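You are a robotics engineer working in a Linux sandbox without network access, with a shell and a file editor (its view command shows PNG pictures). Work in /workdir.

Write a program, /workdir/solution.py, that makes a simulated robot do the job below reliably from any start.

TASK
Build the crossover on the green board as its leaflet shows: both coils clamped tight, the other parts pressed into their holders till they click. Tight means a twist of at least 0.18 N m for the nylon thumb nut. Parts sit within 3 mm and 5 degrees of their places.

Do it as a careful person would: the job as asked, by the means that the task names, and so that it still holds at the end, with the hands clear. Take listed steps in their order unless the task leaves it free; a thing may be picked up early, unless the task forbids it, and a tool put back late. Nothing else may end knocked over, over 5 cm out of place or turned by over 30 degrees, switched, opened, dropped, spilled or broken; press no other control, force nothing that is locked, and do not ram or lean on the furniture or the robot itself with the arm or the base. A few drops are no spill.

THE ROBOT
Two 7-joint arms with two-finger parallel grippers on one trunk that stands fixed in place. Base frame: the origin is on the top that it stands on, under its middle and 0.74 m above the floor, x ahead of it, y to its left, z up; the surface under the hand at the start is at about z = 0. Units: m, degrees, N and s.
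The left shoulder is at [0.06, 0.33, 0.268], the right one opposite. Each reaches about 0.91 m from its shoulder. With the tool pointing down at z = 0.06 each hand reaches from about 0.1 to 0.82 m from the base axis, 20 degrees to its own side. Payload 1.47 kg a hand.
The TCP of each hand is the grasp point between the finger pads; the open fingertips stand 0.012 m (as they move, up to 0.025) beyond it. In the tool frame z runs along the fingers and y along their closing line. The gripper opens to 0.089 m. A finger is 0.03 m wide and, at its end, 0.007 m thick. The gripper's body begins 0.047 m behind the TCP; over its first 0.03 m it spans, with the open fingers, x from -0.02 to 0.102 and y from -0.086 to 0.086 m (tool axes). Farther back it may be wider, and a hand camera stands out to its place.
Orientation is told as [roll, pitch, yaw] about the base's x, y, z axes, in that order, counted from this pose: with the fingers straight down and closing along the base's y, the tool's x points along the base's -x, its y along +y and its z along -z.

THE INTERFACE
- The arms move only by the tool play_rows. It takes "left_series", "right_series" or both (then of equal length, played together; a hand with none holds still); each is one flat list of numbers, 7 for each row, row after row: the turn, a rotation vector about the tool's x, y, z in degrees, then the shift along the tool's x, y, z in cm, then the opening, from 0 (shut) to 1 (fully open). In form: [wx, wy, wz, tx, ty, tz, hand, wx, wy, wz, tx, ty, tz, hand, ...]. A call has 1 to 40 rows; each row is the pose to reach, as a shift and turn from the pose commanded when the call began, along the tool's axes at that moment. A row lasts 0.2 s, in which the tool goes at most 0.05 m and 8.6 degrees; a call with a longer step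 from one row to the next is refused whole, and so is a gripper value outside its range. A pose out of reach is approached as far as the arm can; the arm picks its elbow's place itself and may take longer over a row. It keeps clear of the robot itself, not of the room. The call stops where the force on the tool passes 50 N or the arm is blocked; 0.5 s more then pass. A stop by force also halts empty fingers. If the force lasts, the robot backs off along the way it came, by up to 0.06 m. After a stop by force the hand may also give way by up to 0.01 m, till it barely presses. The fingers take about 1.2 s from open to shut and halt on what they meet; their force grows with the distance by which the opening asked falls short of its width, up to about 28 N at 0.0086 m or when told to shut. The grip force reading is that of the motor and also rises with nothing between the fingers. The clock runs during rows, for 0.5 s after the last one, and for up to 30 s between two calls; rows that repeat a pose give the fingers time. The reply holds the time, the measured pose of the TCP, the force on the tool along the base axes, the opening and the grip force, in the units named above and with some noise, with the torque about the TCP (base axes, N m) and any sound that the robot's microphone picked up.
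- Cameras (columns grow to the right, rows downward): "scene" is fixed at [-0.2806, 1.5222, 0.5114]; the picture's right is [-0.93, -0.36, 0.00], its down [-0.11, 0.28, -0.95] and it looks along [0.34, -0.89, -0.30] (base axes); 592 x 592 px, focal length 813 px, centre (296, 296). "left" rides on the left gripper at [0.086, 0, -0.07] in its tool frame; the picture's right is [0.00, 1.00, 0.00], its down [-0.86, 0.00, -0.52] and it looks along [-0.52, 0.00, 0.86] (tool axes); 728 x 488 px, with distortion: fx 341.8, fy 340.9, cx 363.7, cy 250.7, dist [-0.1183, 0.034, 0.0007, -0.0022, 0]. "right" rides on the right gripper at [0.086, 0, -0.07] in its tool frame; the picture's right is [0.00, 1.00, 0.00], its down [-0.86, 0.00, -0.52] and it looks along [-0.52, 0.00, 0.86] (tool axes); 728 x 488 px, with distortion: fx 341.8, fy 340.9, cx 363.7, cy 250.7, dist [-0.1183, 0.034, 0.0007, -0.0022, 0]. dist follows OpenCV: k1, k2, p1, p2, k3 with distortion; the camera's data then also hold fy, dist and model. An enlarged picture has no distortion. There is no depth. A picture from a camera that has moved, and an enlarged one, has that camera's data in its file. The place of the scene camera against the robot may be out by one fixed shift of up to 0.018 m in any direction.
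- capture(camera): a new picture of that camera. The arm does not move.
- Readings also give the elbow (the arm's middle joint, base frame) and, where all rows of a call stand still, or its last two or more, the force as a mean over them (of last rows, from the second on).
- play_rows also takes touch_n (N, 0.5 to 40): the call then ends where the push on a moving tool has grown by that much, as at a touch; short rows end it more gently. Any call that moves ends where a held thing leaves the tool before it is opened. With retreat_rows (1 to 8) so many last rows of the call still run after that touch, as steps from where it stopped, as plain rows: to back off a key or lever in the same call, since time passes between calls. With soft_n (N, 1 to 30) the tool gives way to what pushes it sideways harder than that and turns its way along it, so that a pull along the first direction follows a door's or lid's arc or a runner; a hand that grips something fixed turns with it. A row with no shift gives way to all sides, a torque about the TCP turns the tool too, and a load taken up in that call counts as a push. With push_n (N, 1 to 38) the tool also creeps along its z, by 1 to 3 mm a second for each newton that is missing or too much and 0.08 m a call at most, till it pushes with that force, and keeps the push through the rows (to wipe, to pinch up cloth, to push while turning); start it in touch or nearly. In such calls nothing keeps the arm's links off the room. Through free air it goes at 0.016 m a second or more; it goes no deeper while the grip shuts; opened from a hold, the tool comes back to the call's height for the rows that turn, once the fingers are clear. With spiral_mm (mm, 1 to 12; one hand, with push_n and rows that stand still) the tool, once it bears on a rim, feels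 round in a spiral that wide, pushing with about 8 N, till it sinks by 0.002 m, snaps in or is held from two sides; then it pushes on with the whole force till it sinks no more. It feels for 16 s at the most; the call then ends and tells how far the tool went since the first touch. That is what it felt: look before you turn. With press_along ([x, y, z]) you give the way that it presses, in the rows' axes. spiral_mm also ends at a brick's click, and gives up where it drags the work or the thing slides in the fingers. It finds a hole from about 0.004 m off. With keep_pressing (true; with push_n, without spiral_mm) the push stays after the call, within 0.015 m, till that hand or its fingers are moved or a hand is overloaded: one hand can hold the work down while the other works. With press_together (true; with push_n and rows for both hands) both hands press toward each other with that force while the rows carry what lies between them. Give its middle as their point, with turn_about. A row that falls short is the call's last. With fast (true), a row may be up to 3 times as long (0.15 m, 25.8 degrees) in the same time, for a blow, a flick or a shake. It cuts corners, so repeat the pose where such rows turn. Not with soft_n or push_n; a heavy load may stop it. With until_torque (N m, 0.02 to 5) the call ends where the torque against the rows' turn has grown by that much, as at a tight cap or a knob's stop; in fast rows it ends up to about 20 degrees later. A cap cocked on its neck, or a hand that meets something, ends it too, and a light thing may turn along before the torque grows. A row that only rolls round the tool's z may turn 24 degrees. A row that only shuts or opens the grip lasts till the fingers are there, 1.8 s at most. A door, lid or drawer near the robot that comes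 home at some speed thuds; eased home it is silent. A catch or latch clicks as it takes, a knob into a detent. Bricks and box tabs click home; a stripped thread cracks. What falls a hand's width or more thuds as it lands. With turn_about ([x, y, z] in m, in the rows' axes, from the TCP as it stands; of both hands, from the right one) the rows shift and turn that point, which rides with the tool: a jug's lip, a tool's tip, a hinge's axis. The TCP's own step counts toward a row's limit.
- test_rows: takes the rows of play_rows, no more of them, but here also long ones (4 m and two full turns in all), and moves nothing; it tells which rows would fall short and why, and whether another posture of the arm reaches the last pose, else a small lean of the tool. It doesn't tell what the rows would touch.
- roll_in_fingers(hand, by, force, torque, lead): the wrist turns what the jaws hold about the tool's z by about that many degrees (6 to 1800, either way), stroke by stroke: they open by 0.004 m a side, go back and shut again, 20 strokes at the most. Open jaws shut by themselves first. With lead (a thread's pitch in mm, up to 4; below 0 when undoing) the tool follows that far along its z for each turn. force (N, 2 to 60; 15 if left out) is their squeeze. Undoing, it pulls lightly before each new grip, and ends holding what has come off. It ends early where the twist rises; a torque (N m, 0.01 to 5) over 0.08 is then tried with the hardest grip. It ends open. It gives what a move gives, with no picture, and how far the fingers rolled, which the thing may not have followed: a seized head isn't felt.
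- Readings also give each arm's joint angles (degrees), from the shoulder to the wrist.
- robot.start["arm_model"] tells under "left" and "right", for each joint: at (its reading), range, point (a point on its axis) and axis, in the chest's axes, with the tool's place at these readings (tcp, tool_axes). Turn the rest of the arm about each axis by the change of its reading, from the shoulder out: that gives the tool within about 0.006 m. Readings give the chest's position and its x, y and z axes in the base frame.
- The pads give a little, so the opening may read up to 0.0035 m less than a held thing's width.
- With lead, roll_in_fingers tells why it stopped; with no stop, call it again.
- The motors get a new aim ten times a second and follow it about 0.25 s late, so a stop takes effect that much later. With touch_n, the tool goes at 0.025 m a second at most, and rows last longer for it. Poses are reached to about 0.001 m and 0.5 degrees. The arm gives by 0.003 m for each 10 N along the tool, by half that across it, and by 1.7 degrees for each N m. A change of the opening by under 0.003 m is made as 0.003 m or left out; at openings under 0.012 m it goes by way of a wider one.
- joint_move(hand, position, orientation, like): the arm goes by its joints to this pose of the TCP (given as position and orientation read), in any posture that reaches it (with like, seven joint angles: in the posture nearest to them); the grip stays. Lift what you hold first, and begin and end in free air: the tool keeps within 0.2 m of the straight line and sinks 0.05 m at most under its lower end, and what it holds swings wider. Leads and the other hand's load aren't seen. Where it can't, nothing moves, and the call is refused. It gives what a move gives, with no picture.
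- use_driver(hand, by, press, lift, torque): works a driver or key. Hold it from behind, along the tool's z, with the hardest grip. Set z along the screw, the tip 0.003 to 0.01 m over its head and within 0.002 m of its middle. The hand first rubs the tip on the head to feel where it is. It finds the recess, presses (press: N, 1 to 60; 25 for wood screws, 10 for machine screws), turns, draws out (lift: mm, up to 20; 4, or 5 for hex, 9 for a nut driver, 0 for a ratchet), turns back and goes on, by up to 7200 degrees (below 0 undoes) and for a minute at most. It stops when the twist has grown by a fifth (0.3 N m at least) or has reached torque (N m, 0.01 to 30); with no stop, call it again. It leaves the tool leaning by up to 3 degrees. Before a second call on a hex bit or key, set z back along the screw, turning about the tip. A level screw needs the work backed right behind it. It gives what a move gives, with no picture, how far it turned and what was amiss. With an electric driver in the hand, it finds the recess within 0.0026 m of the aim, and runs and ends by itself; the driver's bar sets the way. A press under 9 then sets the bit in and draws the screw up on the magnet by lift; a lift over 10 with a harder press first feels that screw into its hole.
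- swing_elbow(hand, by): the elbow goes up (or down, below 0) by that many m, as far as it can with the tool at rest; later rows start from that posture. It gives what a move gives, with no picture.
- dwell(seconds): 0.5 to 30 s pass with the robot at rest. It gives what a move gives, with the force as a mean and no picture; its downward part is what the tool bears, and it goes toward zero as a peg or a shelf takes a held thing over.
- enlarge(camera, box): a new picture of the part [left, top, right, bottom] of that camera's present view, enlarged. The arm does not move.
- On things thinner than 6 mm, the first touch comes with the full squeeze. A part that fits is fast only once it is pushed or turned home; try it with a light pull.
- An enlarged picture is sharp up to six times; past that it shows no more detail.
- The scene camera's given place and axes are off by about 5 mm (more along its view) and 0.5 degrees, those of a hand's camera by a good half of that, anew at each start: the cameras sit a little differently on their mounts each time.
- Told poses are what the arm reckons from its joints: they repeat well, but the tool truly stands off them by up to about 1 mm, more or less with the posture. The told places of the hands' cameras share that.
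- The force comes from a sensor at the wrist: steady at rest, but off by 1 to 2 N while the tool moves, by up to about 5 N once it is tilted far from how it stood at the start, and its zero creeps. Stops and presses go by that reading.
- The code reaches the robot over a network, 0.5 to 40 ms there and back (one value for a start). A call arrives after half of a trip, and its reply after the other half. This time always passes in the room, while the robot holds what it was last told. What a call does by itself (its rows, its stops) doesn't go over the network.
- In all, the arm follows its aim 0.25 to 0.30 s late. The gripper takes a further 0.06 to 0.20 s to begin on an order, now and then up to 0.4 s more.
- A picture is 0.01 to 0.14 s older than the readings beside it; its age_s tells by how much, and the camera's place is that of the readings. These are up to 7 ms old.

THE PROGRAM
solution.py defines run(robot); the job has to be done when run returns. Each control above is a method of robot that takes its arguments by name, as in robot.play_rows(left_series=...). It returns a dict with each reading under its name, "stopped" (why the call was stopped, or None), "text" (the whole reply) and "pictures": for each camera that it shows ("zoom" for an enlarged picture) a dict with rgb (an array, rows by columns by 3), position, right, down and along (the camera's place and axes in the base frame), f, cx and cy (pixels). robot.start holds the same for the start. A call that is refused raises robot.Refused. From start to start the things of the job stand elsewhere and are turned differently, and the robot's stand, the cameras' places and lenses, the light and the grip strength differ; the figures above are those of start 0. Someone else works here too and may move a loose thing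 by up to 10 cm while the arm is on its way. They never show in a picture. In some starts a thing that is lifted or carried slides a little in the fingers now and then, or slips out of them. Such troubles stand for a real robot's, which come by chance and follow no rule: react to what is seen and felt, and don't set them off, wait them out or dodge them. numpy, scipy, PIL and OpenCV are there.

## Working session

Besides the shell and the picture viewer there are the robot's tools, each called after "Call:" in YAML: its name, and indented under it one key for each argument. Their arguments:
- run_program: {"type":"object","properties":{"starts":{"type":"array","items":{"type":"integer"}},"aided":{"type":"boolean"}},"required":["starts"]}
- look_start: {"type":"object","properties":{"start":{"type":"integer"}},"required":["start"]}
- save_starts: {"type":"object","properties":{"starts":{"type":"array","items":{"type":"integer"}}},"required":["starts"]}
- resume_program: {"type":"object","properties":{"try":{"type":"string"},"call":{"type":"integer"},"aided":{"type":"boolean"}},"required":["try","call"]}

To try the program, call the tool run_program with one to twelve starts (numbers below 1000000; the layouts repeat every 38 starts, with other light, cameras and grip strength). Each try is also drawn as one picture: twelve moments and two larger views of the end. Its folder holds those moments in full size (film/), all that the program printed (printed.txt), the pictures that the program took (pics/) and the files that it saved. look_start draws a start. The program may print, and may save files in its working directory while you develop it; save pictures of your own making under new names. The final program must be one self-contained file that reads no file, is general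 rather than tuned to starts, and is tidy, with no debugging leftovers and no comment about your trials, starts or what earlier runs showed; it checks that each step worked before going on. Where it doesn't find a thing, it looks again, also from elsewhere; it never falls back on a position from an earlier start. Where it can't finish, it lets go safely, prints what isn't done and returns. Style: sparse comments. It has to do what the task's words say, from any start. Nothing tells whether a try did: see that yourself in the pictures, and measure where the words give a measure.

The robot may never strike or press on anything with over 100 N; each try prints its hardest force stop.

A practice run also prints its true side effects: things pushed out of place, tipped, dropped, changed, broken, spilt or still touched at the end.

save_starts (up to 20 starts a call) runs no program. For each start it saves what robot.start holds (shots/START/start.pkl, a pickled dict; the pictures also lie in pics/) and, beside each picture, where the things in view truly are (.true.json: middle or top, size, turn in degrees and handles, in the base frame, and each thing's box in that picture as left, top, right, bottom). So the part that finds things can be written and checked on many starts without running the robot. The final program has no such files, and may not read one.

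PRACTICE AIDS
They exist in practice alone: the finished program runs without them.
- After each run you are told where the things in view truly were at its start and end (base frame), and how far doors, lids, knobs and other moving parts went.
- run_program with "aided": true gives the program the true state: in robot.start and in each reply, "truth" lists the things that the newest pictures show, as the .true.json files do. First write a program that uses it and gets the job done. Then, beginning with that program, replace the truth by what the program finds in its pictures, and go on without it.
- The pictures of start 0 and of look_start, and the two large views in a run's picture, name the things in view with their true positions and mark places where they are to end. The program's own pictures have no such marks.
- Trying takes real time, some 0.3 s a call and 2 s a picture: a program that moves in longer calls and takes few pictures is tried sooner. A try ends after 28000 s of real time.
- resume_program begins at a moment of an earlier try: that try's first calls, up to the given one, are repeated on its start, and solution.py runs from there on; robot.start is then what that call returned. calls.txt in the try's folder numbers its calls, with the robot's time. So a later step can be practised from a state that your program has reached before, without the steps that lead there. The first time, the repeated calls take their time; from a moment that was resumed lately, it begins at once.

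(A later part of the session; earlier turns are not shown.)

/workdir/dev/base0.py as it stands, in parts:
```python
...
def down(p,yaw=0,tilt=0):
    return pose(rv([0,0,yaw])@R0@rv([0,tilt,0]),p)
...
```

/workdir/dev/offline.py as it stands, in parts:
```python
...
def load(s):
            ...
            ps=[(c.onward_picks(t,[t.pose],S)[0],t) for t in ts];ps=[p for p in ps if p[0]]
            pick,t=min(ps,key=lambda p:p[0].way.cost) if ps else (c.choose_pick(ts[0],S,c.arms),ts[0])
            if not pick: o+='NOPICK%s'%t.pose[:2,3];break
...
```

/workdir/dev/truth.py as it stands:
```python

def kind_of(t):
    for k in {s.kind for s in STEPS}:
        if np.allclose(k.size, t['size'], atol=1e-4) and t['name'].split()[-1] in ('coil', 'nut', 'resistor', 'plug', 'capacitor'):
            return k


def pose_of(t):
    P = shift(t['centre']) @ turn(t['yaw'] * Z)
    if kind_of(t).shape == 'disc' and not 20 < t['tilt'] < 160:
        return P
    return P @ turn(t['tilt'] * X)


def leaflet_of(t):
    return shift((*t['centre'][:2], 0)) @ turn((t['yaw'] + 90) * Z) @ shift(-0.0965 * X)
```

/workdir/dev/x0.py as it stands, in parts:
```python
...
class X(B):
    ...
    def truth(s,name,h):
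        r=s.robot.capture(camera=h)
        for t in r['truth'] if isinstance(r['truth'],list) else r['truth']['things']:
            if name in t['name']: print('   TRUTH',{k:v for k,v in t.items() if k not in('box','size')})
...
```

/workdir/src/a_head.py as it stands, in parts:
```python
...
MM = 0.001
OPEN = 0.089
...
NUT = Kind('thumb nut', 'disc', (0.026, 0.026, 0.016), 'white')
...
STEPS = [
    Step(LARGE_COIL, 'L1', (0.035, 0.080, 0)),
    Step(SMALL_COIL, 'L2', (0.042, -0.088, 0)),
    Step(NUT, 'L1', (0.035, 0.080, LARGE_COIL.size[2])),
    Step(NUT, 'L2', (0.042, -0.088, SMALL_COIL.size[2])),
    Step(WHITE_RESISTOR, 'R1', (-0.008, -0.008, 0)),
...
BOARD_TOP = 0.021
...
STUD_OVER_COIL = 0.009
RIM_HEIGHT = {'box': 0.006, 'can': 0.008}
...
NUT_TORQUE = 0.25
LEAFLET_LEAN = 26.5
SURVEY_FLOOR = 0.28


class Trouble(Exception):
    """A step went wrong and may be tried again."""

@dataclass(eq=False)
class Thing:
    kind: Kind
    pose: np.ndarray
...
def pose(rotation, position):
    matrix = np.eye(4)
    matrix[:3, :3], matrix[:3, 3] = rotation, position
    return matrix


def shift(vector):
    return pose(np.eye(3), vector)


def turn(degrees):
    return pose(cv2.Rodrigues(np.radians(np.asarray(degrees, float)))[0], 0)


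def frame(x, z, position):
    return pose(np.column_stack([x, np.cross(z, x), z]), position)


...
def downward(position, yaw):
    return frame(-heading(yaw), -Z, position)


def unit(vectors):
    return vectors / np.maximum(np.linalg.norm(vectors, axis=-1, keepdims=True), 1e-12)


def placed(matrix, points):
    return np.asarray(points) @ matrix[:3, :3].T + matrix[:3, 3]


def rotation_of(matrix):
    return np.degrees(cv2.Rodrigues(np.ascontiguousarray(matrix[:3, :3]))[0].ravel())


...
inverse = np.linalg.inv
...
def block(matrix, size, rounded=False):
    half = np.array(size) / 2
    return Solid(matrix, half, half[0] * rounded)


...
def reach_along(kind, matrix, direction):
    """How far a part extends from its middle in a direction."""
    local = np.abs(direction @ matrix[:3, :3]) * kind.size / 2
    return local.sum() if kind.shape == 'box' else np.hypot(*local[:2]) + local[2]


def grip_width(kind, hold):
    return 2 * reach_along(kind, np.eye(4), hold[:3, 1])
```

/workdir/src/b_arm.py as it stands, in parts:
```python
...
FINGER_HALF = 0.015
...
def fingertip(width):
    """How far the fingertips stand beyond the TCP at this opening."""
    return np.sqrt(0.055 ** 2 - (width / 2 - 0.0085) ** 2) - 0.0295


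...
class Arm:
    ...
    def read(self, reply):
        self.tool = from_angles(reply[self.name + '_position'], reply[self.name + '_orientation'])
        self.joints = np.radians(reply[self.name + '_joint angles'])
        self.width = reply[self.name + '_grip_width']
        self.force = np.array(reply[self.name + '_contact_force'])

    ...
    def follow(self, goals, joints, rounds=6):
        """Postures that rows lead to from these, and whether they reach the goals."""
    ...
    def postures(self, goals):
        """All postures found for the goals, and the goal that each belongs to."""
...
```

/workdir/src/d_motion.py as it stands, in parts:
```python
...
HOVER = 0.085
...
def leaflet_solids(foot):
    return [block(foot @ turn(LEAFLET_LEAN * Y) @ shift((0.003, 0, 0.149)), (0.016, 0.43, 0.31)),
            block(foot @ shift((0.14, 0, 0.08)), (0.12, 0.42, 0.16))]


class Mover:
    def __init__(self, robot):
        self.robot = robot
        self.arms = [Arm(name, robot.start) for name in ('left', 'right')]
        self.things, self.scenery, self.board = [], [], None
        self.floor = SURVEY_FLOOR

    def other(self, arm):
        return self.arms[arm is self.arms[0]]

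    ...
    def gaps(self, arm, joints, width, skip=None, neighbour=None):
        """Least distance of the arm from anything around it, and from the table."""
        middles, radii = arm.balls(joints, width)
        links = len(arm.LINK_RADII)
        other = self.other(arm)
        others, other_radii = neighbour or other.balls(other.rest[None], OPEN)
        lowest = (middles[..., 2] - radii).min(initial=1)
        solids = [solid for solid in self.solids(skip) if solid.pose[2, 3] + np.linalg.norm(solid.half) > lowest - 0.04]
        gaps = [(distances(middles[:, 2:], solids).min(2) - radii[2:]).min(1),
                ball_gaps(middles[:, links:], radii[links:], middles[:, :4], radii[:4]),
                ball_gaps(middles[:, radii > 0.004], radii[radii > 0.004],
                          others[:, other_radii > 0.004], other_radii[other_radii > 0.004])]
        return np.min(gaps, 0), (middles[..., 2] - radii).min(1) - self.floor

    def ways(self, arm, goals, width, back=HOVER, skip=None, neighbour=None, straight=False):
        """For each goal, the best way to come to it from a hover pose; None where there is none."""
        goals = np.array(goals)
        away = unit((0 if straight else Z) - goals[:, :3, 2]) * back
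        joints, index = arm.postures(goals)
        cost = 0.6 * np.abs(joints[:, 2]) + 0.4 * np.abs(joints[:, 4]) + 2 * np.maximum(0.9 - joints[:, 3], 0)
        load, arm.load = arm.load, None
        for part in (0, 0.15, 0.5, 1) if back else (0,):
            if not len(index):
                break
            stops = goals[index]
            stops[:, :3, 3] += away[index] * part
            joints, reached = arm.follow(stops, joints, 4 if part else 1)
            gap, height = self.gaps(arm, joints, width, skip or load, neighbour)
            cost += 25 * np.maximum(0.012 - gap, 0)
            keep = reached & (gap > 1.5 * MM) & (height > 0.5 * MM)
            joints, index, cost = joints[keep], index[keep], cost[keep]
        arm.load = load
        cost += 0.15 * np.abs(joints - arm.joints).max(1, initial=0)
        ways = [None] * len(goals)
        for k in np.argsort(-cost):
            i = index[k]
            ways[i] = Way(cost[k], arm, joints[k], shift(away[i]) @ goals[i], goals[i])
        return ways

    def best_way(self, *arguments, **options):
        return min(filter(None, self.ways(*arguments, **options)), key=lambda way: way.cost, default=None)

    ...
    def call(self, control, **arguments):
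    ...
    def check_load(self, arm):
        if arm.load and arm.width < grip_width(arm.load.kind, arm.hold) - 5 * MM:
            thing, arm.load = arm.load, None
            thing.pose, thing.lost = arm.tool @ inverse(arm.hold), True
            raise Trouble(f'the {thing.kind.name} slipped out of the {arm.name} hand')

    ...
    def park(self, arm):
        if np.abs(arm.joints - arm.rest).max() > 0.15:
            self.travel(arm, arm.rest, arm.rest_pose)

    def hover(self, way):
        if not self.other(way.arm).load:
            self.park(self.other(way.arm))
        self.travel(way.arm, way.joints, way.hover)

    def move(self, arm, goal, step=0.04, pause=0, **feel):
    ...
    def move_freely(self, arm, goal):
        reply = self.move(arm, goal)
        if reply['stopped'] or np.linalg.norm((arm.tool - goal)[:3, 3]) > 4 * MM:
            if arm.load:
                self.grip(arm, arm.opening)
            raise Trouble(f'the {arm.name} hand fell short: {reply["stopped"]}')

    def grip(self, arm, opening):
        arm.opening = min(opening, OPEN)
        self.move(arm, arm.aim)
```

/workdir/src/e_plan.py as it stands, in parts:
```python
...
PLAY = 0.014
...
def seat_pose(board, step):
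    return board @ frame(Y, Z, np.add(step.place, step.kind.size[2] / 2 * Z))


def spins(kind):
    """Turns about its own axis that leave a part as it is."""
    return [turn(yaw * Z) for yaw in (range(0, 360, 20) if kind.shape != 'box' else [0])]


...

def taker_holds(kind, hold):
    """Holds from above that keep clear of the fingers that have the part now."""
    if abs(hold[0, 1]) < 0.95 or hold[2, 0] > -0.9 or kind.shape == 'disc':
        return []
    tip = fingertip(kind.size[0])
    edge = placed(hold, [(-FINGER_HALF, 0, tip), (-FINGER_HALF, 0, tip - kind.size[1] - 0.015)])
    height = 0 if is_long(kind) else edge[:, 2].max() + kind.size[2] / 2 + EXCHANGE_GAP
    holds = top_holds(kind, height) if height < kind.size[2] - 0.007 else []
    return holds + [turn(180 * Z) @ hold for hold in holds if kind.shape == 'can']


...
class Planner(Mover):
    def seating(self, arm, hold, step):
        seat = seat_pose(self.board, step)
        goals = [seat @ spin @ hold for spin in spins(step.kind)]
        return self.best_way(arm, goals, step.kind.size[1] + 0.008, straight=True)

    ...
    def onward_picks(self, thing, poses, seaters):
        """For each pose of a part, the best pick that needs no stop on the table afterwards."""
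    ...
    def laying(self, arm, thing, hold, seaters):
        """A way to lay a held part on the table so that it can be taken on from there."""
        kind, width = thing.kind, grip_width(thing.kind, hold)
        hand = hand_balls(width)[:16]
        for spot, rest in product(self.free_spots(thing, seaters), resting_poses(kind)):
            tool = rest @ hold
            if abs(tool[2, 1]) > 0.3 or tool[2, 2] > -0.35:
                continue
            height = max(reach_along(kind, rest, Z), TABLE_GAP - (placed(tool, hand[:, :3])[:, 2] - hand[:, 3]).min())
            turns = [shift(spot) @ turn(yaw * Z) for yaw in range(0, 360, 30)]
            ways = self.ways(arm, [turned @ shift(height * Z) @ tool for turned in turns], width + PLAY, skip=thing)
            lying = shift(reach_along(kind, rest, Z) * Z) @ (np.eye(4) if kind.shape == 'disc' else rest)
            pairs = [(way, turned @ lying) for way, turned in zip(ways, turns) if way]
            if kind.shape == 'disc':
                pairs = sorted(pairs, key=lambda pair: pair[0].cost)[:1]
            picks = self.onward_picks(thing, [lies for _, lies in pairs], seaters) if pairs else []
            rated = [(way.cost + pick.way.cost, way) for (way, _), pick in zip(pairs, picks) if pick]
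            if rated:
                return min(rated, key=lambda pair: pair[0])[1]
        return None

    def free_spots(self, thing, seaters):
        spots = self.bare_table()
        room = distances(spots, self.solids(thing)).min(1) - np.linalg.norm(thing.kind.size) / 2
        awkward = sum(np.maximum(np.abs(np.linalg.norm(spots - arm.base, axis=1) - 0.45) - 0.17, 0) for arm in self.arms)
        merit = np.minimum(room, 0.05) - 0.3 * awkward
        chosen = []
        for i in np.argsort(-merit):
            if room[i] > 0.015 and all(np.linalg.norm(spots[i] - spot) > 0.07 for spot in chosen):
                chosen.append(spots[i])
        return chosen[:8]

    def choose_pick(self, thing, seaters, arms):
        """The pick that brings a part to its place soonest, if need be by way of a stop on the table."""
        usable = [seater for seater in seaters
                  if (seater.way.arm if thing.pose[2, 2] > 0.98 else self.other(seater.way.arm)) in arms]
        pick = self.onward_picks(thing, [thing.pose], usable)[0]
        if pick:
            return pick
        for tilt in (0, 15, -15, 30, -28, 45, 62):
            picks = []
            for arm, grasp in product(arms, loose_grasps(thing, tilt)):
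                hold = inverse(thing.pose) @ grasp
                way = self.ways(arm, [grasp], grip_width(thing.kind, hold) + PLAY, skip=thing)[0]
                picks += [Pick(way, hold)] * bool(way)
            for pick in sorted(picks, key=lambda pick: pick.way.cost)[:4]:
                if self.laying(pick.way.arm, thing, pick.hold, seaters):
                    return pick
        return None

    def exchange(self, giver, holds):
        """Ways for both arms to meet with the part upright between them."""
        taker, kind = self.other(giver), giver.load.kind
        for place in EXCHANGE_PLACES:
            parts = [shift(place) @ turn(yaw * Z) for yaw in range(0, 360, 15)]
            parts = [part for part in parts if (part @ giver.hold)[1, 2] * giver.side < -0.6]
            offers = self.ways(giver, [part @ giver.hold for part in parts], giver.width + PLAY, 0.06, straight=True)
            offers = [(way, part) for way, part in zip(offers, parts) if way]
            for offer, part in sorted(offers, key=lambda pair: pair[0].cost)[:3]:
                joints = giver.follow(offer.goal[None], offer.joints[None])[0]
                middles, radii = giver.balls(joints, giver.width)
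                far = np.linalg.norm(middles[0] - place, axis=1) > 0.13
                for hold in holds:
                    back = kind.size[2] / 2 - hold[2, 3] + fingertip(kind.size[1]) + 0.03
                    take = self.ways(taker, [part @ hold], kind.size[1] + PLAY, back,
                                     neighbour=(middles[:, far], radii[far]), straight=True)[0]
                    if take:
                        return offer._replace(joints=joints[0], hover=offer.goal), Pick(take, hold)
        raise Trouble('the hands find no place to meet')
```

```bash
cd /workdir
python3 - <<'E'
p='src/d_motion.py';s=open(p).read()
s=s.replace("(middles[..., 2] - radii).min(1) - self.floor","(middles[..., 2] - radii)[:, links - 1:].min(1) - self.floor")
s=s.replace("self.things, self.scenery, self.board = [], [], None","self.things, self.scenery, self.barred, self.board = [], [], [], None")
s=s.replace('''        joints, index = arm.postures(goals)
''','''        joints, index = arm.postures(goals)
        for barred in self.barred:
            differs = np.abs((goals[index] - barred) * (1, 1, 1, 30)).max((1, 2)) > 0.3
            joints, index = joints[differs], index[differs]
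''')
open(p,'w').write(s)
E
cat > src/g_build.py <<'E'

# ---------------------------------------------------------------- doing the job

class Builder(Watcher):
    def holder(self):
        return next((arm for arm in self.arms if arm.load), None)

    def fit(self, step):
        """Brings a part to its place, one move at a time from however things stand."""
        self.barred, misses = [], 0
        for _ in range(MOVES_PER_STEP):
            try:
                arm, seaters = self.holder(), self.seaters(step)
                if not seaters:
                    raise Stuck(f'neither hand reaches {step.label}')
                if not arm:
                    self.pick(step, seaters)
                    misses = 0
                    continue
                way = self.seating(arm, arm.hold, step) if misses < 2 and held_from_above(step.kind, arm.hold) else None
                holds = [hold for hold in taker_holds(step.kind, arm.hold) if misses < 2
                         and self.seating(self.other(arm), hold, step)]
                if way:
                    return self.seat(way, step)
                if holds:
                    self.hand_over(arm, holds, step)
                else:
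                    self.lay_down(arm, seaters)
            except Trouble as trouble:
                print(f'{step.label}: {trouble}')
                misses += 1
        raise Stuck(f'the {step.kind.name} could not be brought to {step.label}')

    def choose(self, step, seaters):
        things = self.candidates(step.kind)
        picks = [(self.onward_picks(thing, [thing.pose], seaters)[0], thing) for thing in things]
        picks = [pair for pair in picks if pair[0]]
        if picks:
            return min(picks, key=lambda pair: pair[0].way.cost)
        for thing in things:
            pick = self.relay_pick(thing, seaters)
            if pick:
                return pick, thing
        for thing in things:
            thing.lost = True
        raise Trouble(f'no way to take hold of the {step.kind.name}')

    def pick(self, step, seaters):
        for _ in range(5):
            (way, hold), thing = self.choose(step, seaters)
            arm, width = way.arm, grip_width(step.kind, hold)
            self.hover(way)
            self.grip(arm, width + PLAY)
            self.sight(arm, thing)
            goal = self.regrasp(thing, way.goal, hold)
            if goal is not None and self.can_descend(arm, goal, thing):
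                break
        else:
            raise Trouble(f'the {step.kind.name} is not where it can be taken')
        above = shift((way.hover - way.goal)[:3, 3]) @ goal
        self.move_freely(arm, above)
        self.move(arm, goal, step=0.005, touch_n=5)
        if np.linalg.norm((arm.tool - goal)[:3, 3]) > 3 * MM:
            self.barred.append(goal)
            self.move_freely(arm, above)
            raise Trouble('the hand met something on its way down')
        landing = (inverse(goal) @ arm.tool)[:3, 3] * (1, 0, 1)
        self.grip(arm, 0)
        if abs(arm.width - width) > 4 * MM:
            self.grip(arm, max(arm.width, width) + PLAY)
            self.move_freely(arm, above)
            raise Trouble(f'the fingers did not close on the {step.kind.name}')
        arm.load, arm.hold = thing, plain_hold(step.kind, hold @ shift(landing))
        self.move_freely(arm, above)

    def lay_down(self, arm, seaters):
        thing = arm.load
        self.inspect(arm)
        way = self.laying(arm, thing, arm.hold, seaters) or self.laying(arm, thing, arm.hold, None)
        if not way:
            raise Stuck(f'there is no room to lay the {thing.kind.name} down')
        self.hover(way)
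        self.move_freely(arm, shift(0.03 * Z) @ way.goal)
        self.move(arm, shift(-0.01 * Z) @ way.goal, step=0.003, touch_n=3)
        self.release(arm, PLAY)
        thing.pose = settled(thing.kind, thing.pose, 0)
        self.move_freely(arm, way.hover)

    def release(self, arm, play):
        thing, arm.load = arm.load, None
        thing.pose = arm.tool @ inverse(arm.hold)
        self.grip(arm, arm.width + play)

    def hand_over(self, giver, holds, step):
        thing, taker = giver.load, self.other(giver)
        offer, (way, hold) = self.exchange(giver, holds)
        self.hover(offer)
        self.grip(taker, thing.kind.size[1] + PLAY)
        self.hover(way)
        part = self.inspect_offer(giver, taker)
        holds = [fresh for fresh in taker_holds(thing.kind, giver.hold) if fresh[0, 0] == hold[0, 0]]
        if not holds:
            raise Trouble(f'the {thing.kind.name} has slid in the fingers')
        goal = part @ holds[0]
        above = goal @ shift(-np.linalg.norm((way.hover - way.goal)[:3, 3]) * Z)
        self.move_freely(taker, above)
        self.move(taker, goal, step=0.005, touch_n=4)
        hold = holds[0] @ shift((inverse(goal) @ taker.tool)[:3, 3] * (1, 0, 1))
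        if hold[2, 3] - holds[0][2, 3] < 3 * MM:
            self.grip(taker, 0)
        self.check_load(giver)
        if abs(taker.width - thing.kind.size[1]) > 4 * MM:
            self.grip(taker, max(taker.width, thing.kind.size[1]) + PLAY)
            self.move_freely(taker, above)
            raise Trouble(f'the {taker.name} hand did not get hold of the {thing.kind.name}')
        self.release(giver, PLAY)
        taker.load, taker.hold = thing, hold
        self.move_freely(giver, giver.aim @ shift(-0.06 * Z))

    def seat(self, way, step):
        arm, thing, kind = way.arm, way.arm.load, step.kind
        self.hover(way)
        self.inspect(arm, over_board=True)
        if not held_from_above(kind, arm.hold):
            raise Trouble(f'the {kind.name} has slid in the fingers')
        goals = [seat_pose(self.board, step) @ spin @ arm.hold for spin in spins(kind)]
        goal = max(goals, key=lambda goal: goal[:3, 0] @ arm.tool[:3, 0])
        above = shift(HOVER * Z) @ goal
        entry = RIM_HEIGHT.get(kind.shape, STUD_OVER_COIL + kind.size[2] * (kind is not NUT))
        self.move_freely(arm, shift((entry + 0.012) * Z) @ goal)
        self.move(arm, shift(-3 * MM * Z) @ goal, step=0.002, touch_n=4)
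        settle = self.screw_down if kind is NUT else self.slip_on if kind.shape == 'disc' else self.press_in
        try:
            settle(arm, goal, entry)
        except Trouble:
            self.move(arm, above)
            raise
        if arm.load:
            self.release(arm, 0.008)
        thing.pose, thing.seated = seat_pose(self.board, step), True
        self.move(arm, shift((above[2, 3] - arm.aim[2, 3]) * Z) @ arm.aim)

    def feel_in(self, arm, goal, entry):
        if height_over(arm, goal) > entry - MM:
            self.move(arm, arm.aim, pause=2, push_n=9, spiral_mm=4)

    def slip_on(self, arm, goal, entry):
        self.feel_in(arm, goal, entry)
        if height_over(arm, goal) > 1.5 * MM:
            self.move(arm, shift(-(height_over(arm, goal) + 3 * MM) * Z) @ arm.aim, step=0.003, touch_n=9)
        if height_over(arm, goal) > 2.5 * MM:
            raise Trouble('the coil does not go over its stud')

    def screw_down(self, arm, goal, entry):
        self.feel_in(arm, goal, entry)
        if height_over(arm, goal) > entry - MM:
            raise Trouble('the nut does not find its stud')
        arm.load = None
        for by in (1800, 720, 720, 720):
            reply = self.call('roll_in_fingers', hand=arm.name, by=by, force=15, torque=NUT_TORQUE, lead=1.0)
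            arm.aim, arm.opening = arm.tool, arm.width
            if 'torque asked' in (reply['stopped'] or ''):
                return
        raise Trouble('the nut does not get tight')

    def press_in(self, arm, goal, entry):
        for force in (10, 20, 30):
            reply = self.move(arm, arm.aim, pause=5, push_n=force)
            if 'snap' in reply['text']:
                return
            if force == 10 and height_over(arm, goal) > entry - MM:
                if 'snap' in self.move(arm, arm.aim, pause=2, push_n=20, spiral_mm=4)['text']:
                    return
        raise Trouble('the part does not click home')


def height_over(arm, goal):
    return arm.tool[2, 3] - goal[2, 3]


def run(robot):
    builder, left = Builder(robot), list(STEPS)
    try:
        builder.survey()
        while left:
            builder.fit(left[0])
            left.pop(0)
    except (Stuck, Trouble) as why:
        print(f'Stopped: {why}. Not done:', ', '.join(f'{step.kind.name} at {step.label}' for step in left))
    for arm in builder.arms:
        builder.park(arm)
E
python3 - <<'E'
p='/workdir/src/a_head.py';s=open(p).read()
s=s.replace('''

@dataclass(eq''','''

class Stuck(Exception):
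    """The job cannot go on."""


@dataclass(eq''').replace("SURVEY_FLOOR = 0.28\n","SURVEY_FLOOR = 0.28\nMOVES_PER_STEP = 24\n")
open(p,'w').write(s)
p='/workdir/src/e_plan.py';s=open(p).read()
a=s.index('    def choose_pick');b=s.index('        for tilt in (0, 15')
s=s[:a]+'''    def relay_pick(self, thing, seaters):
        """A pick after which the part can be laid down where it is easier to take."""
'''+s[b:]
s=s.replace("product(arms, loose_grasps","product(self.arms, loose_grasps")
s=s.replace('''            picks = self.onward_picks(thing, [lies for _, lies in pairs], seaters) if pairs else []
''','''            if pairs and not seaters:
                return pairs[0][0]
            picks = self.onward_picks(thing, [lies for _, lies in pairs], seaters) if pairs else []
''')
s=s.replace("self.free_spots(thing, seaters)","self.free_spots(thing)").replace("def free_spots(self, thing, seaters)","def free_spots(self, thing)")
s=s.replace('''def taker_holds(''','''def held_from_above(kind, hold):
    """Whether a part can be seated as it is held, without the fingers meeting the rim."""
    tips = placed(hold, [(side * FINGER_HALF, 0, fingertip(kind.size[1])) for side in (1, -1)])[:, 2] + kind.size[2] / 2
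    return (hold[2, 2] < -0.96 and abs(hold[1, 1]) > 0.95 and abs(hold[0, 3]) < 0.01
            and tips.min() > RIM_HEIGHT.get(kind.shape, -0.001) + 0.001 and tips.mean() < kind.size[2] - 0.005)


def plain_hold(kind, hold):
    """The same hold, told in the axes that are usual for a round part held from above."""
    if kind.shape == 'disc' and hold[2, 2] > 0:
        hold = turn(180 * X) @ hold
    if kind.shape != 'box' and hold[2, 2] < -0.9:
        hold = turn(-np.degrees(np.arctan2(hold[1, 0], hold[0, 0])) * Z) @ hold
    return hold


def settled(kind, matrix, floor):
    """A pose laid flat on the face that is nearest to facing down."""
    up = np.argmax(np.abs(matrix[2, :3]))
    if kind.shape != 'box':
        axis = matrix[:3, 2] * (np.sign(matrix[2, 2]) if kind.shape == 'disc' and up == 2 else 1)
        level = unit(axis * (1, 1, 0))
        flat = frame(X, Z * np.sign(axis[2]), 0) if up == 2 else frame(np.cross(Z, level), level, 0)
    else:
        rising = matrix[:3, up] * np.sign(matrix[2, up])
        flat = turn(unit(np.cross(rising, Z)) * np.degrees(np.arccos(min(rising[2], 1)))) @ matrix
    return pose(flat[:3, :3], (*matrix[:2, 3], floor + reach_along(kind, flat, Z)))


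def taker_holds(''')
s=s.replace('''    def exchange(''','''    def regrasp(self, thing, planned, hold):
        """The planned grasp on the part as it is seen now; None if it lies otherwise than thought."""
        poses = [thing.pose @ spin for spin in (spins(thing.kind) if abs(thing.pose[2, 2]) > 0.98 else [np.eye(4)])]
        goal = max((part @ hold for part in poses), key=lambda goal: (goal * planned)[:3, :3].sum())
        change = inverse(planned) @ goal
        return goal if np.linalg.norm(change[:3, 3]) < 0.02 and np.linalg.norm(rotation_of(change)) < 20 else None

    def can_descend(self, arm, goal, thing):
        joints, reached = arm.follow(goal[None], arm.joints[None], 10)
        gap, height = self.gaps(arm, joints, arm.opening, thing)
        return reached[0] and gap[0] > 0 and height[0] > 0

    def exchange(''')
open(p,'w').write(s)
p='/workdir/dev/offline.py';s=open(p).read()
s=s.replace("c.choose_pick(ts[0],S,c.arms)","c.relay_pick(ts[0],S)")
open(p,'w').write(s)
E
cat > dev/log.py <<'E'

import pickle, json, time, os
LOG = open('log.txt', 'w', buffering=1)
def say(*a): print(*a, file=LOG)
np.set_printoptions(precision=1, suppress=True, linewidth=200)
_call = Mover.call
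def logged_call(self, control, **k):
    r = _call(self, control, **k)
    if control in ('capture', 'enlarge'): return r
    h = k.get('hand') or ('left' if 'left_series' in k else 'right'); a = self.arms[h == 'right']
    ex = [l for l in r['text'].split('\n') if not l.startswith(('t:', 'left_', 'right_', 'chest', 'left joints allow', 'right joints allow', 'stops so far'))]
    say('%6.1f' % r['t'], control[:5], h[0], {x: v for x, v in k.items() if x in ('touch_n', 'push_n', 'spiral_mm', 'by', 'soft_n')} or '', a.tool[:3, 3] * 1000, 'F', a.force, 'w%.1f' % (a.width * 1000), 'g%.0f' % r[h + '_grip_force'], np.degrees(a.joints).round().astype(int).tolist() if control[0] == 'j' else '', ' | '.join(ex)[:260])
    return r
Mover.call = logged_call
NPIC = [0]
def keep(self, arm, r, tag, **more):
    os.makedirs('data', exist_ok=True); tr = r.get('truth')
    if isinstance(tr, dict): tr = tr['things']
    pickle.dump(dict(pic=list(r['pictures'].values())[0], arm=arm.name, tool=arm.tool, tag=tag, joints=[a.joints for a in self.arms], widths=[a.width for a in self.arms], tools=[a.tool for a in self.arms], holds=[a.hold if a.load else None for a in self.arms], truth=tr, **more), open('data/%03d_%s.pkl' % (NPIC[0], tag), 'wb'))
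    say('   pic', NPIC[0], tag); NPIC[0] += 1
    return tr

E
cat > dev/aided.py <<'E'

class Watcher(Planner):
    def pic(self, arm, tag, box=None, **more):
        return keep(self, arm, self.robot.enlarge(camera=arm.name, box=box) if box else self.robot.capture(camera=arm.name), tag, **more)

    def bare_table(self):
        return np.array([(x, y, 0) for x in np.arange(.12, .5, .02) for y in np.arange(-.33, .4, .02) + self.board[1, 3]])

    def survey(self):
        pickle.dump({k: v for k, v in self.robot.start.items() if k != 'pictures'}, open('start.pkl', 'wb'))
        seen = []
        for arm in self.arms:
            self.move(arm, shift((0.36 - arm.tool[2, 3]) * Z) @ arm.aim)
        for arm in self.arms:
            s = arm.side
            for x, y, yaw in ((.3, .2, 0), (.28, .3, -90), (.44, .25, 180), (.22, .1, 180), (.44, .58, 180), (.2, .6, 180), (.28, .45, 90)):
                way = self.best_way(arm, [downward((x, y * s, .36), (yaw + d) * s) for d in ((0, 15, -15) if yaw == 0 else (0,))], OPEN, 0)
                if not way: print('no view', arm.name, x, y, yaw); continue
                self.hover(way)
                for t in self.pic(arm, 'survey'):
                    if not any(o['name'] == t['name'] and np.allclose(o['centre'], t['centre'], atol=.005) for o in seen): seen.append(t)
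        self.floor = 0; json.dump(seen, open('seen.json', 'w'))
        for t in seen:
            if kind_of(t): self.things.append(Thing(kind_of(t), pose_of(t)))
            if t['name'] == 'crossover board': self.board = shift((*t['centre'][:2], BOARD_TOP))
            if t['name'] == 'crossover leaflet': self.scenery += leaflet_solids(leaflet_of(t))
            elif t['name'] != 'crossover board' and not kind_of(t): self.scenery.append(block(shift(t['centre']) @ turn(t['yaw'] * Z), t['size']))
        for arm in self.arms[::-1]:
            to = unit((arm.base - self.board[:3, 3]) * (1, 1, 0))
            for yaw in (90, 180, -90):
                for d in (0, .04, .08, .12, .16, -.04, -.08):
                    way = self.best_way(arm, [downward(self.board[:3, 3] + to * d + .16 * Z, yaw)], OPEN, 0)
                    if way and way.cost < 1.6: break
                if not way: print('no board view', arm.name, yaw); continue
                self.hover(way); self.pic(arm, 'board')

    def true_one(self, tr, thing, where):
        others = [t for t in self.things if t is not thing and t.kind is thing.kind]
        c = [t for t in tr if kind_of(t) is thing.kind and all(np.linalg.norm(o.pose[:3, 3] - t['centre']) > .008 for o in others)]
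        return min(c, key=lambda t: np.linalg.norm(where - t['centre']), default=None)

    def candidates(self, kind):
        for thing in self.things:
            if thing.lost and thing.kind is kind:
                for k, p in enumerate([thing.pose[:3, 3], (.3, .2), (.3, -.2), (.3, .5), (.3, -.5), (.2, 0)]):
                    ways = [self.best_way(arm, [downward((*p[:2], .3), y) for y in range(0, 360, 45)], OPEN, 0) for arm in self.arms]
                    way = min(filter(None, ways), key=lambda w: w.cost, default=None)
                    if not way: continue
                    self.hover(way); self.grip(way.arm, OPEN)
                    t = self.true_one(self.pic(way.arm, 'search', kind=kind.name), thing, thing.pose[:3, 3])
                    if t: say('   FOUND', t, 'lost at', thing.pose[:3, 3] * 1000); thing.pose, thing.lost = pose_of(t), False; break
                else: raise Stuck('lost')
        return [t for t in self.things if t.kind is kind and not t.seated]

    def sight(self, arm, thing):
        t = self.true_one(self.pic(arm, 'sight', kind=thing.kind.name, guess=thing.pose), thing, thing.pose[:3, 3])
        self.pic(arm, 'sightzoom', [274, 160, 454, 340], kind=thing.kind.name, guess=thing.pose)
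        if not t: thing.lost = True; raise Trouble('not seen')
        if np.linalg.norm(thing.pose[:3, 3] - t['centre']) > .004: say('   MOVED', thing.pose[:3, 3] * 1000, t)
        thing.pose = pose_of(t)

    def held(self, arm, tr):
        P = arm.tool @ inverse(arm.hold); t = self.true_one(tr, arm.load, P[:3, 3])
        if not t: say('   not seen in hand'); return
        d = (t['centre'] - P[:3, 3]) @ arm.tool[:3, :3]
        say('   inhand', arm.load.kind.name, d * 1000, 'tilt', t['tilt'], 'exp %.0f' % np.degrees(np.arccos(np.clip(P[2, 2], -1, 1))), 'SLID' if np.linalg.norm(d) > .0025 else '')
        if np.linalg.norm(d) > .0015: arm.hold = arm.hold @ shift(-d * (1, 0, 1))

    def inspect(self, arm, over_board=False):
        m = dict(kind=arm.load.kind.name, guess=arm.tool @ inverse(arm.hold), board=self.board)
        tr = self.pic(arm, 'seat' if over_board else 'held', **m)
        if over_board: self.pic(arm, 'seatzoom', [244, 190, 484, 430], **m)
        self.held(arm, tr)

    def inspect_offer(self, giver, taker):
        m = dict(kind=giver.load.kind.name, guess=giver.tool @ inverse(giver.hold))
        self.pic(giver, 'giver', **m)
        self.held(giver, self.pic(taker, 'taker', **m))
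        return giver.tool @ inverse(giver.hold)

E
cat > build.py <<'E'
import sys
mode=sys.argv[1]
S=lambda *f:''.join(open('/workdir/'+x).read() for x in f)
if mode=='aided':
    s=S('src/a_head.py','src/b_arm.py','src/d_motion.py','src/e_plan.py','dev/truth.py','dev/log.py','dev/aided.py','src/g_build.py')
open('/workdir/solution.py','w').write(s)
compile(s,'solution.py','exec')
E
python3 build.py aided
```

```text
(no output)
```

Call:
run_program:
  starts: [1]
  aided: true

```text
start 1: the program ran to its end; ended at 322 s after 128 calls; force stops 0; side effects: none; picture: runs/013_start1/film.png
truly, at the start (base frame, m): large coil middle [0.412, 0.196, 0.014], turned 63.0 degrees; small coil middle [0.344, -0.303, 0.01], turned 62.0 degrees; nylon thumb nut middle [0.331, -0.232, 0.008], turned 147.0 degrees; nylon thumb nut middle [0.226, 0.364, 0.008], turned -178.0 degrees; ceramic resistor middle [0.429, 0.269, 0.007], turned -169.0 degrees; ceramic resistor middle [0.4, -0.224, 0.006], turned 98.0 degrees; terminal plug middle [0.081, -0.203, 0.007], turned -161.0 degrees; terminal plug middle [0.282, 0.272, 0.007], turned 172.0 degrees; film capacitor middle [0.478, -0.236, 0.011], turned 93.0 degrees; film capacitor middle [0.137, -0.124, 0.008], turned -15.0 degrees; round capacitor middle [0.215, -0.24, 0.015], turned -35.0 degrees; round capacitor middle [0.193, 0.223, 0.011], turned 7.0 degrees; crossover board middle [0.3, -0.03, 0.035], turned -90.0 degrees; crossover leaflet middle [0.601, 0.062, 0.133], turned -98.0 degrees; felt pad middle [0.385, -0.44, 0.01], turned 90.0 degrees
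truly, at the end (base frame, m): large coil middle [0.334, 0.051, 0.035], turned 10.0 degrees; small coil middle [0.341, -0.118, 0.031], turned 30.0 degrees; nylon thumb nut middle [0.335, 0.05, 0.057], turned 110.0 degrees; nylon thumb nut middle [0.226, 0.364, 0.008], turned -178.0 degrees; ceramic resistor middle [0.429, 0.269, 0.007], turned -169.0 degrees; ceramic resistor middle [0.4, -0.224, 0.006], turned 98.0 degrees; terminal plug middle [0.081, -0.203, 0.007], turned -161.0 degrees; terminal plug middle [0.282, 0.272, 0.007], turned 172.0 degrees; film capacitor middle [0.478, -0.236, 0.011], turned 93.0 degrees; film capacitor middle [0.137, -0.124, 0.008], turned -15.0 degrees; round capacitor middle [0.215, -0.24, 0.015], turned -35.0 degrees; round capacitor middle [0.193, 0.223, 0.011], turned 7.0 degrees; window brace middle [0.239, -0.485, 0.047], turned -90.0 degrees; window brace middle [0.291, -0.485, 0.047], turned -90.0 degrees; brace rack middle [0.265, -0.485, 0.014], turned -90.0 degrees; felt pad middle [0.38, -0.535, 0.01], turned 90.0 degrees
L2: the right hand fell short: None
L2: joint_move was refused: it found no way there; nothing moved
L2: joint_move was refused: it found no way there; nothing moved
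L2: joint_move was refused: it found no way there; nothing moved
L2: joint_move was refused: it found no way there; nothing moved
L2: joint_move was refused: it found no way there; nothing moved
L2: joint_move was refused: it found no way there; nothing moved
L2: joint_move was refused: it found no way there; nothing moved
L2: joint_move was refused: it found no way there; nothing moved
L2: joint_move was refused: it found no way there; nothing moved
L2: joint_move was refused: it found no way there; nothing moved
L2: joint_move was refused: it found no way there; nothing moved
L2: joint_move was refused: it found no way there; nothing moved
L2: joint_move was refused: it found no way there; nothing moved
L2: joint_move was refused: it found no way there; nothing moved
L2: joint_move was refused: it found no way there; nothing moved
L2: joint_move was refused: it found no way there; nothing moved
L2: joint_move was refused: it found no way there; nothing moved
L2: joint_move was refused: it found no way there; nothing moved
L2: joint_move was refused: it found no way there; nothing moved
L2: joint_move was refused: it found no way there; nothing moved
L2: joint_move was refused: it found no way there; nothing moved
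L2: joint_move was refused: it found no way there; nothing moved
L2: joint_move was refused: it found no way there; nothing moved
Stopped: the thumb nut could not be brought to L2. Not done: thumb nut at L2, white resistor at R1, green resistor at R2, plug at IN, plug at OUT, red capacitor at C3, yellow capacitor at C4, blue capacitor at C1, black capacitor at C2
```

```bash
cd /workdir; grep -v "pic " runs/013_start1/log.txt | tail -n +22 | cut -c1-330
```

```text
  59.1 joint r  [ 239.2 -539.8  400.3] F [0.3 0.  0.2] w88.8 g0 [-50, -37, 0, 121, 0, 96, -60] 
  60.9 joint l  [410.6 382.9 328.6] F [ 0.   0.1 -0.1] w88.8 g0 [-9, -24, 0, 124, 0, 80, -49] 
  62.9 joint l  [300.  -30.3 181.1] F [ 0.   0.  -0.2] w88.8 g0 [54, -4, 3, 129, 0, 54, -34] 
  65.5 joint l  [300.  -30.  180.7] F [ 0.   0.2 -0.1] w88.8 g0 [49, -4, 7, 130, 0, 54, 56] 
  68.1 joint l  [300.2 -29.4 181.1] F [-0.1  0.2 -0.2] w88.8 g0 [44, -4, 12, 130, 1, 54, 146] 
  70.2 joint l  [412.  196.9 111. ] F [ 0.2  0.1 -0.1] w88.8 g0 [24, -7, -4, 146, -1, 41, 164] 
  71.4 play_ l  [412.  196.6 111.2] F [ 0.   0.  -0.2] w72.0 g0  
  72.3 play_ l  [412.  196.7 111.1] F [ 0.   0.  -0.2] w72.0 g0  
  76.5 play_ l {'touch_n': 5} [411.4 196.4  26.4] F [0. 0. 0.] w72.0 g0  
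  78.2 play_ l  [411.8 195.9  26.5] F [ 0.8 -0.3 -0.4] w57.1 g28  
  79.5 play_ l  [411.8 196.4 111.1] F [ 0.2  0.  -3. ] w57.1 g28  
  81.2 joint l  [389.8 136.5 125. ] F [ 0.1  0.  -3.1] w57.1 g27 [29, -8, 2, 144, 0, 44, 153] 
  82.3 joint l  [334.5  50.3 132.2] F [-0.1  0.1 -2.9] w57.1 g28 [46, -7, 0, 141, 0, 45, 136] 
   inhand large coil [ 0.4 -0.5 -0.2] tilt 0 exp 0 
  83.2 play_ l  [335.   50.8  96.5] F [ 0.2  0.2 -3.2] w57.1 g28  
  89.3 play_ l {'touch_n': 4} [335.   51.5  47.3] F [ 0.1  0.  -2.5] w57.1 g28  stopped in row 27 (left hand): the force on the tool changed by as much as was asked; the commanded pose now lies on the row's line, as far along as the tool got
  90.4 play_ l  [335.   51.5  47.3] F [ 0.   0.2 -0.1] w64.7 g0  
  91.6 play_ l  [335.4  51.1 132.7] F [0.1 0.2 0.3] w64.7 g0  
  94.8 joint l  [ 344.1 -302.7  114.2] F [0.1 0.3 0.2] w64.7 g0 [66, 54, 0, 55, 0, 71, 168] 
  95.8 play_ l  [ 344.1 -303.1  114.5] F [-0.1  0.1 -0.1] w57.7 g0  
  96.7 play_ l  [ 344.1 -303.2  114.5] F [-0.1  0.1 -0.1] w57.7 g0  
 100.6 play_ l {'touch_n': 5} [ 344.  -302.4   28.6] F [0. 0. 0.] w57.7 g0  
 102.5 play_ l  [ 344.1 -302.5   28.8] F [-0.2  0.   0.2] w43.7 g27  
 103.8 play_ l  [ 344.2 -302.3  113.9] F [ 0.1  0.4 -1.2] w43.7 g27  
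 106.4 joint l  [ 341.9 -117.   134.9] F [-0.1  0.1 -1.2] w43.7 g28 [57, 17, 1, 111, 0, 52, 128] 
   inhand small coil [-0.6 -0.5  0.3] tilt 0 exp 0 
 107.6 play_ l  [ 342. -117.   91.] F [ 0.1 -0.1 -0.8] w43.7 g28  
 112.7 play_ l {'touch_n': 4} [ 342.7 -117.7   49.8] F [ 0.2 -0.4  0.1] w43.7 g27  stopped in row 22 (left hand): the force on the tool changed by as much as was asked; the commanded pose now lies on the row's line, as far along as the tool got
 114.2 play_ l  [ 342.7 -117.5   49.8] F [0.  0.  0.1] w51.2 g0  
 115.3 play_ l  [ 341.8 -117.3  135.2] F [ 0.1  0.1 -0.1] w51.2 g0  
 117.5 joint l  [ 330.9 -232.2  112.5] F [ 0.   0.  -0.1] w51.2 g0 [65, 36, 0, 85, 0, 59, 152] 
 118.4 play_ l  [ 330.8 -231.8  112.1] F [-0.1  0.1 -0.1] w40.0 g0  
 119.3 play_ l  [ 330.8 -231.8  112.1] F [-0.2  0.1  0. ] w40.0 g0  
 123.5 play_ l {'touch_n': 5} [ 331.3 -231.8   27.6] F [0.  0.2 0. ] w40.0 g0  
 124.8 play_ l  [ 331.2 -231.8   27.4] F [-0.1  0.1 -0.1] w26.0 g28  
 126.1 play_ l  [ 331.3 -231.9  112.2] F [-0.3 -0.1 -0.2] w26.0 g28  
 129.4 joint l  [335.1  49.7 161.6] F [ 0.   0.  -0.3] w26.0 g28 [44, -10, 2, 139, 0, 51, 115] 
   inhand thumb nut [-0.9 -0.8 -0. ] tilt 0 exp 0 
 130.4 play_ l  [335.4  49.8  97.3] F [-0.2  0.1 -0.7] w26.0 g28  
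 132.9 play_ l {'touch_n': 4} [335.4  49.7  81.8] F [0.  0.3 0.4] w26.0 g28  stopped in row 10 (left hand): the force on the tool changed by as much as was asked; the commanded pose now lies on the row's line, as far along as the tool got
 197.8 roll_ l {'by': 1800} [335.8  49.7  78.1] F [ 0.   0.  -0.3] w38.9 g0  fingers rolled: 1170.0 | strokes: 7
 248.8 roll_ l {'by': 720} [335.3  50.6  78. ] F [ 0.1  0.  -0.2] w38.9 g0  fingers rolled: 720.0 | strokes: 5
 284.7 roll_ l {'by': 720} [335.1  50.6  77.9] F [ 0.1  0.3 -0.3] w39.2 g0  fingers rolled: 284.0 | strokes: 4 | stopped: the twist at the wrist rose to the torque asked for
 285.8 play_ l  [334.3  50.3 161.8] F [0.1 0.1 0.1] w39.2 g0  
 288.7 joint l  [239.4 539.5 400.4] F [ 0.3  0.1 -0.2] w39.2 g0 [-50, -37, 0, 121, 0, 96, -60] 
 291.6 joint r  [ 570.7 -162.9  357.5] F [ 0.5 -0.3 -0.1] w88.8 g0 [18, 13, 0, 79, 0, 88, 2] 
 293.6 joint r  [224.2 363.5 112.4] F [0.4 0.4 0.6] w88.8 g0 [76, 64, 1, 38, -1, 79, 55] 
 295.7 play_ r  [225.5 363.3 112.5] F [0.4 0.  0.1] w39.5 g0  
 296.6 play_ r  [225.5 363.3 112.5] F [ 0.3 -0.1  0. ] w39.5 g0  
 301.9 play_ r {'touch_n': 5} [225.5 363.9  41.4] F [ 0.2 -0.1 -0.2] w39.5 g0  right hand out of reach, approached as far as the arm can: row 16 (row 16: the arm would meet the other arm; short by 0.005 m and 0.0 degrees)
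 303.2 play_ r  [226.  363.9 126.5] F [ 0.   0.  -0.1] w39.5 g0  
 319.0 joint r  [ 576.  -164.9  387. ] F [ 0.2 -0.2  0.1] w39.5 g0 [-1, 18, 40, 77, -40, 97, -1] 
 321.7 joint r  [ 240.8 -539.9  399.7] F [ 0.3  0.1 -0.2] w39.5 g0 [-50, -36, 0, 121, 0, 96, -60] 
```

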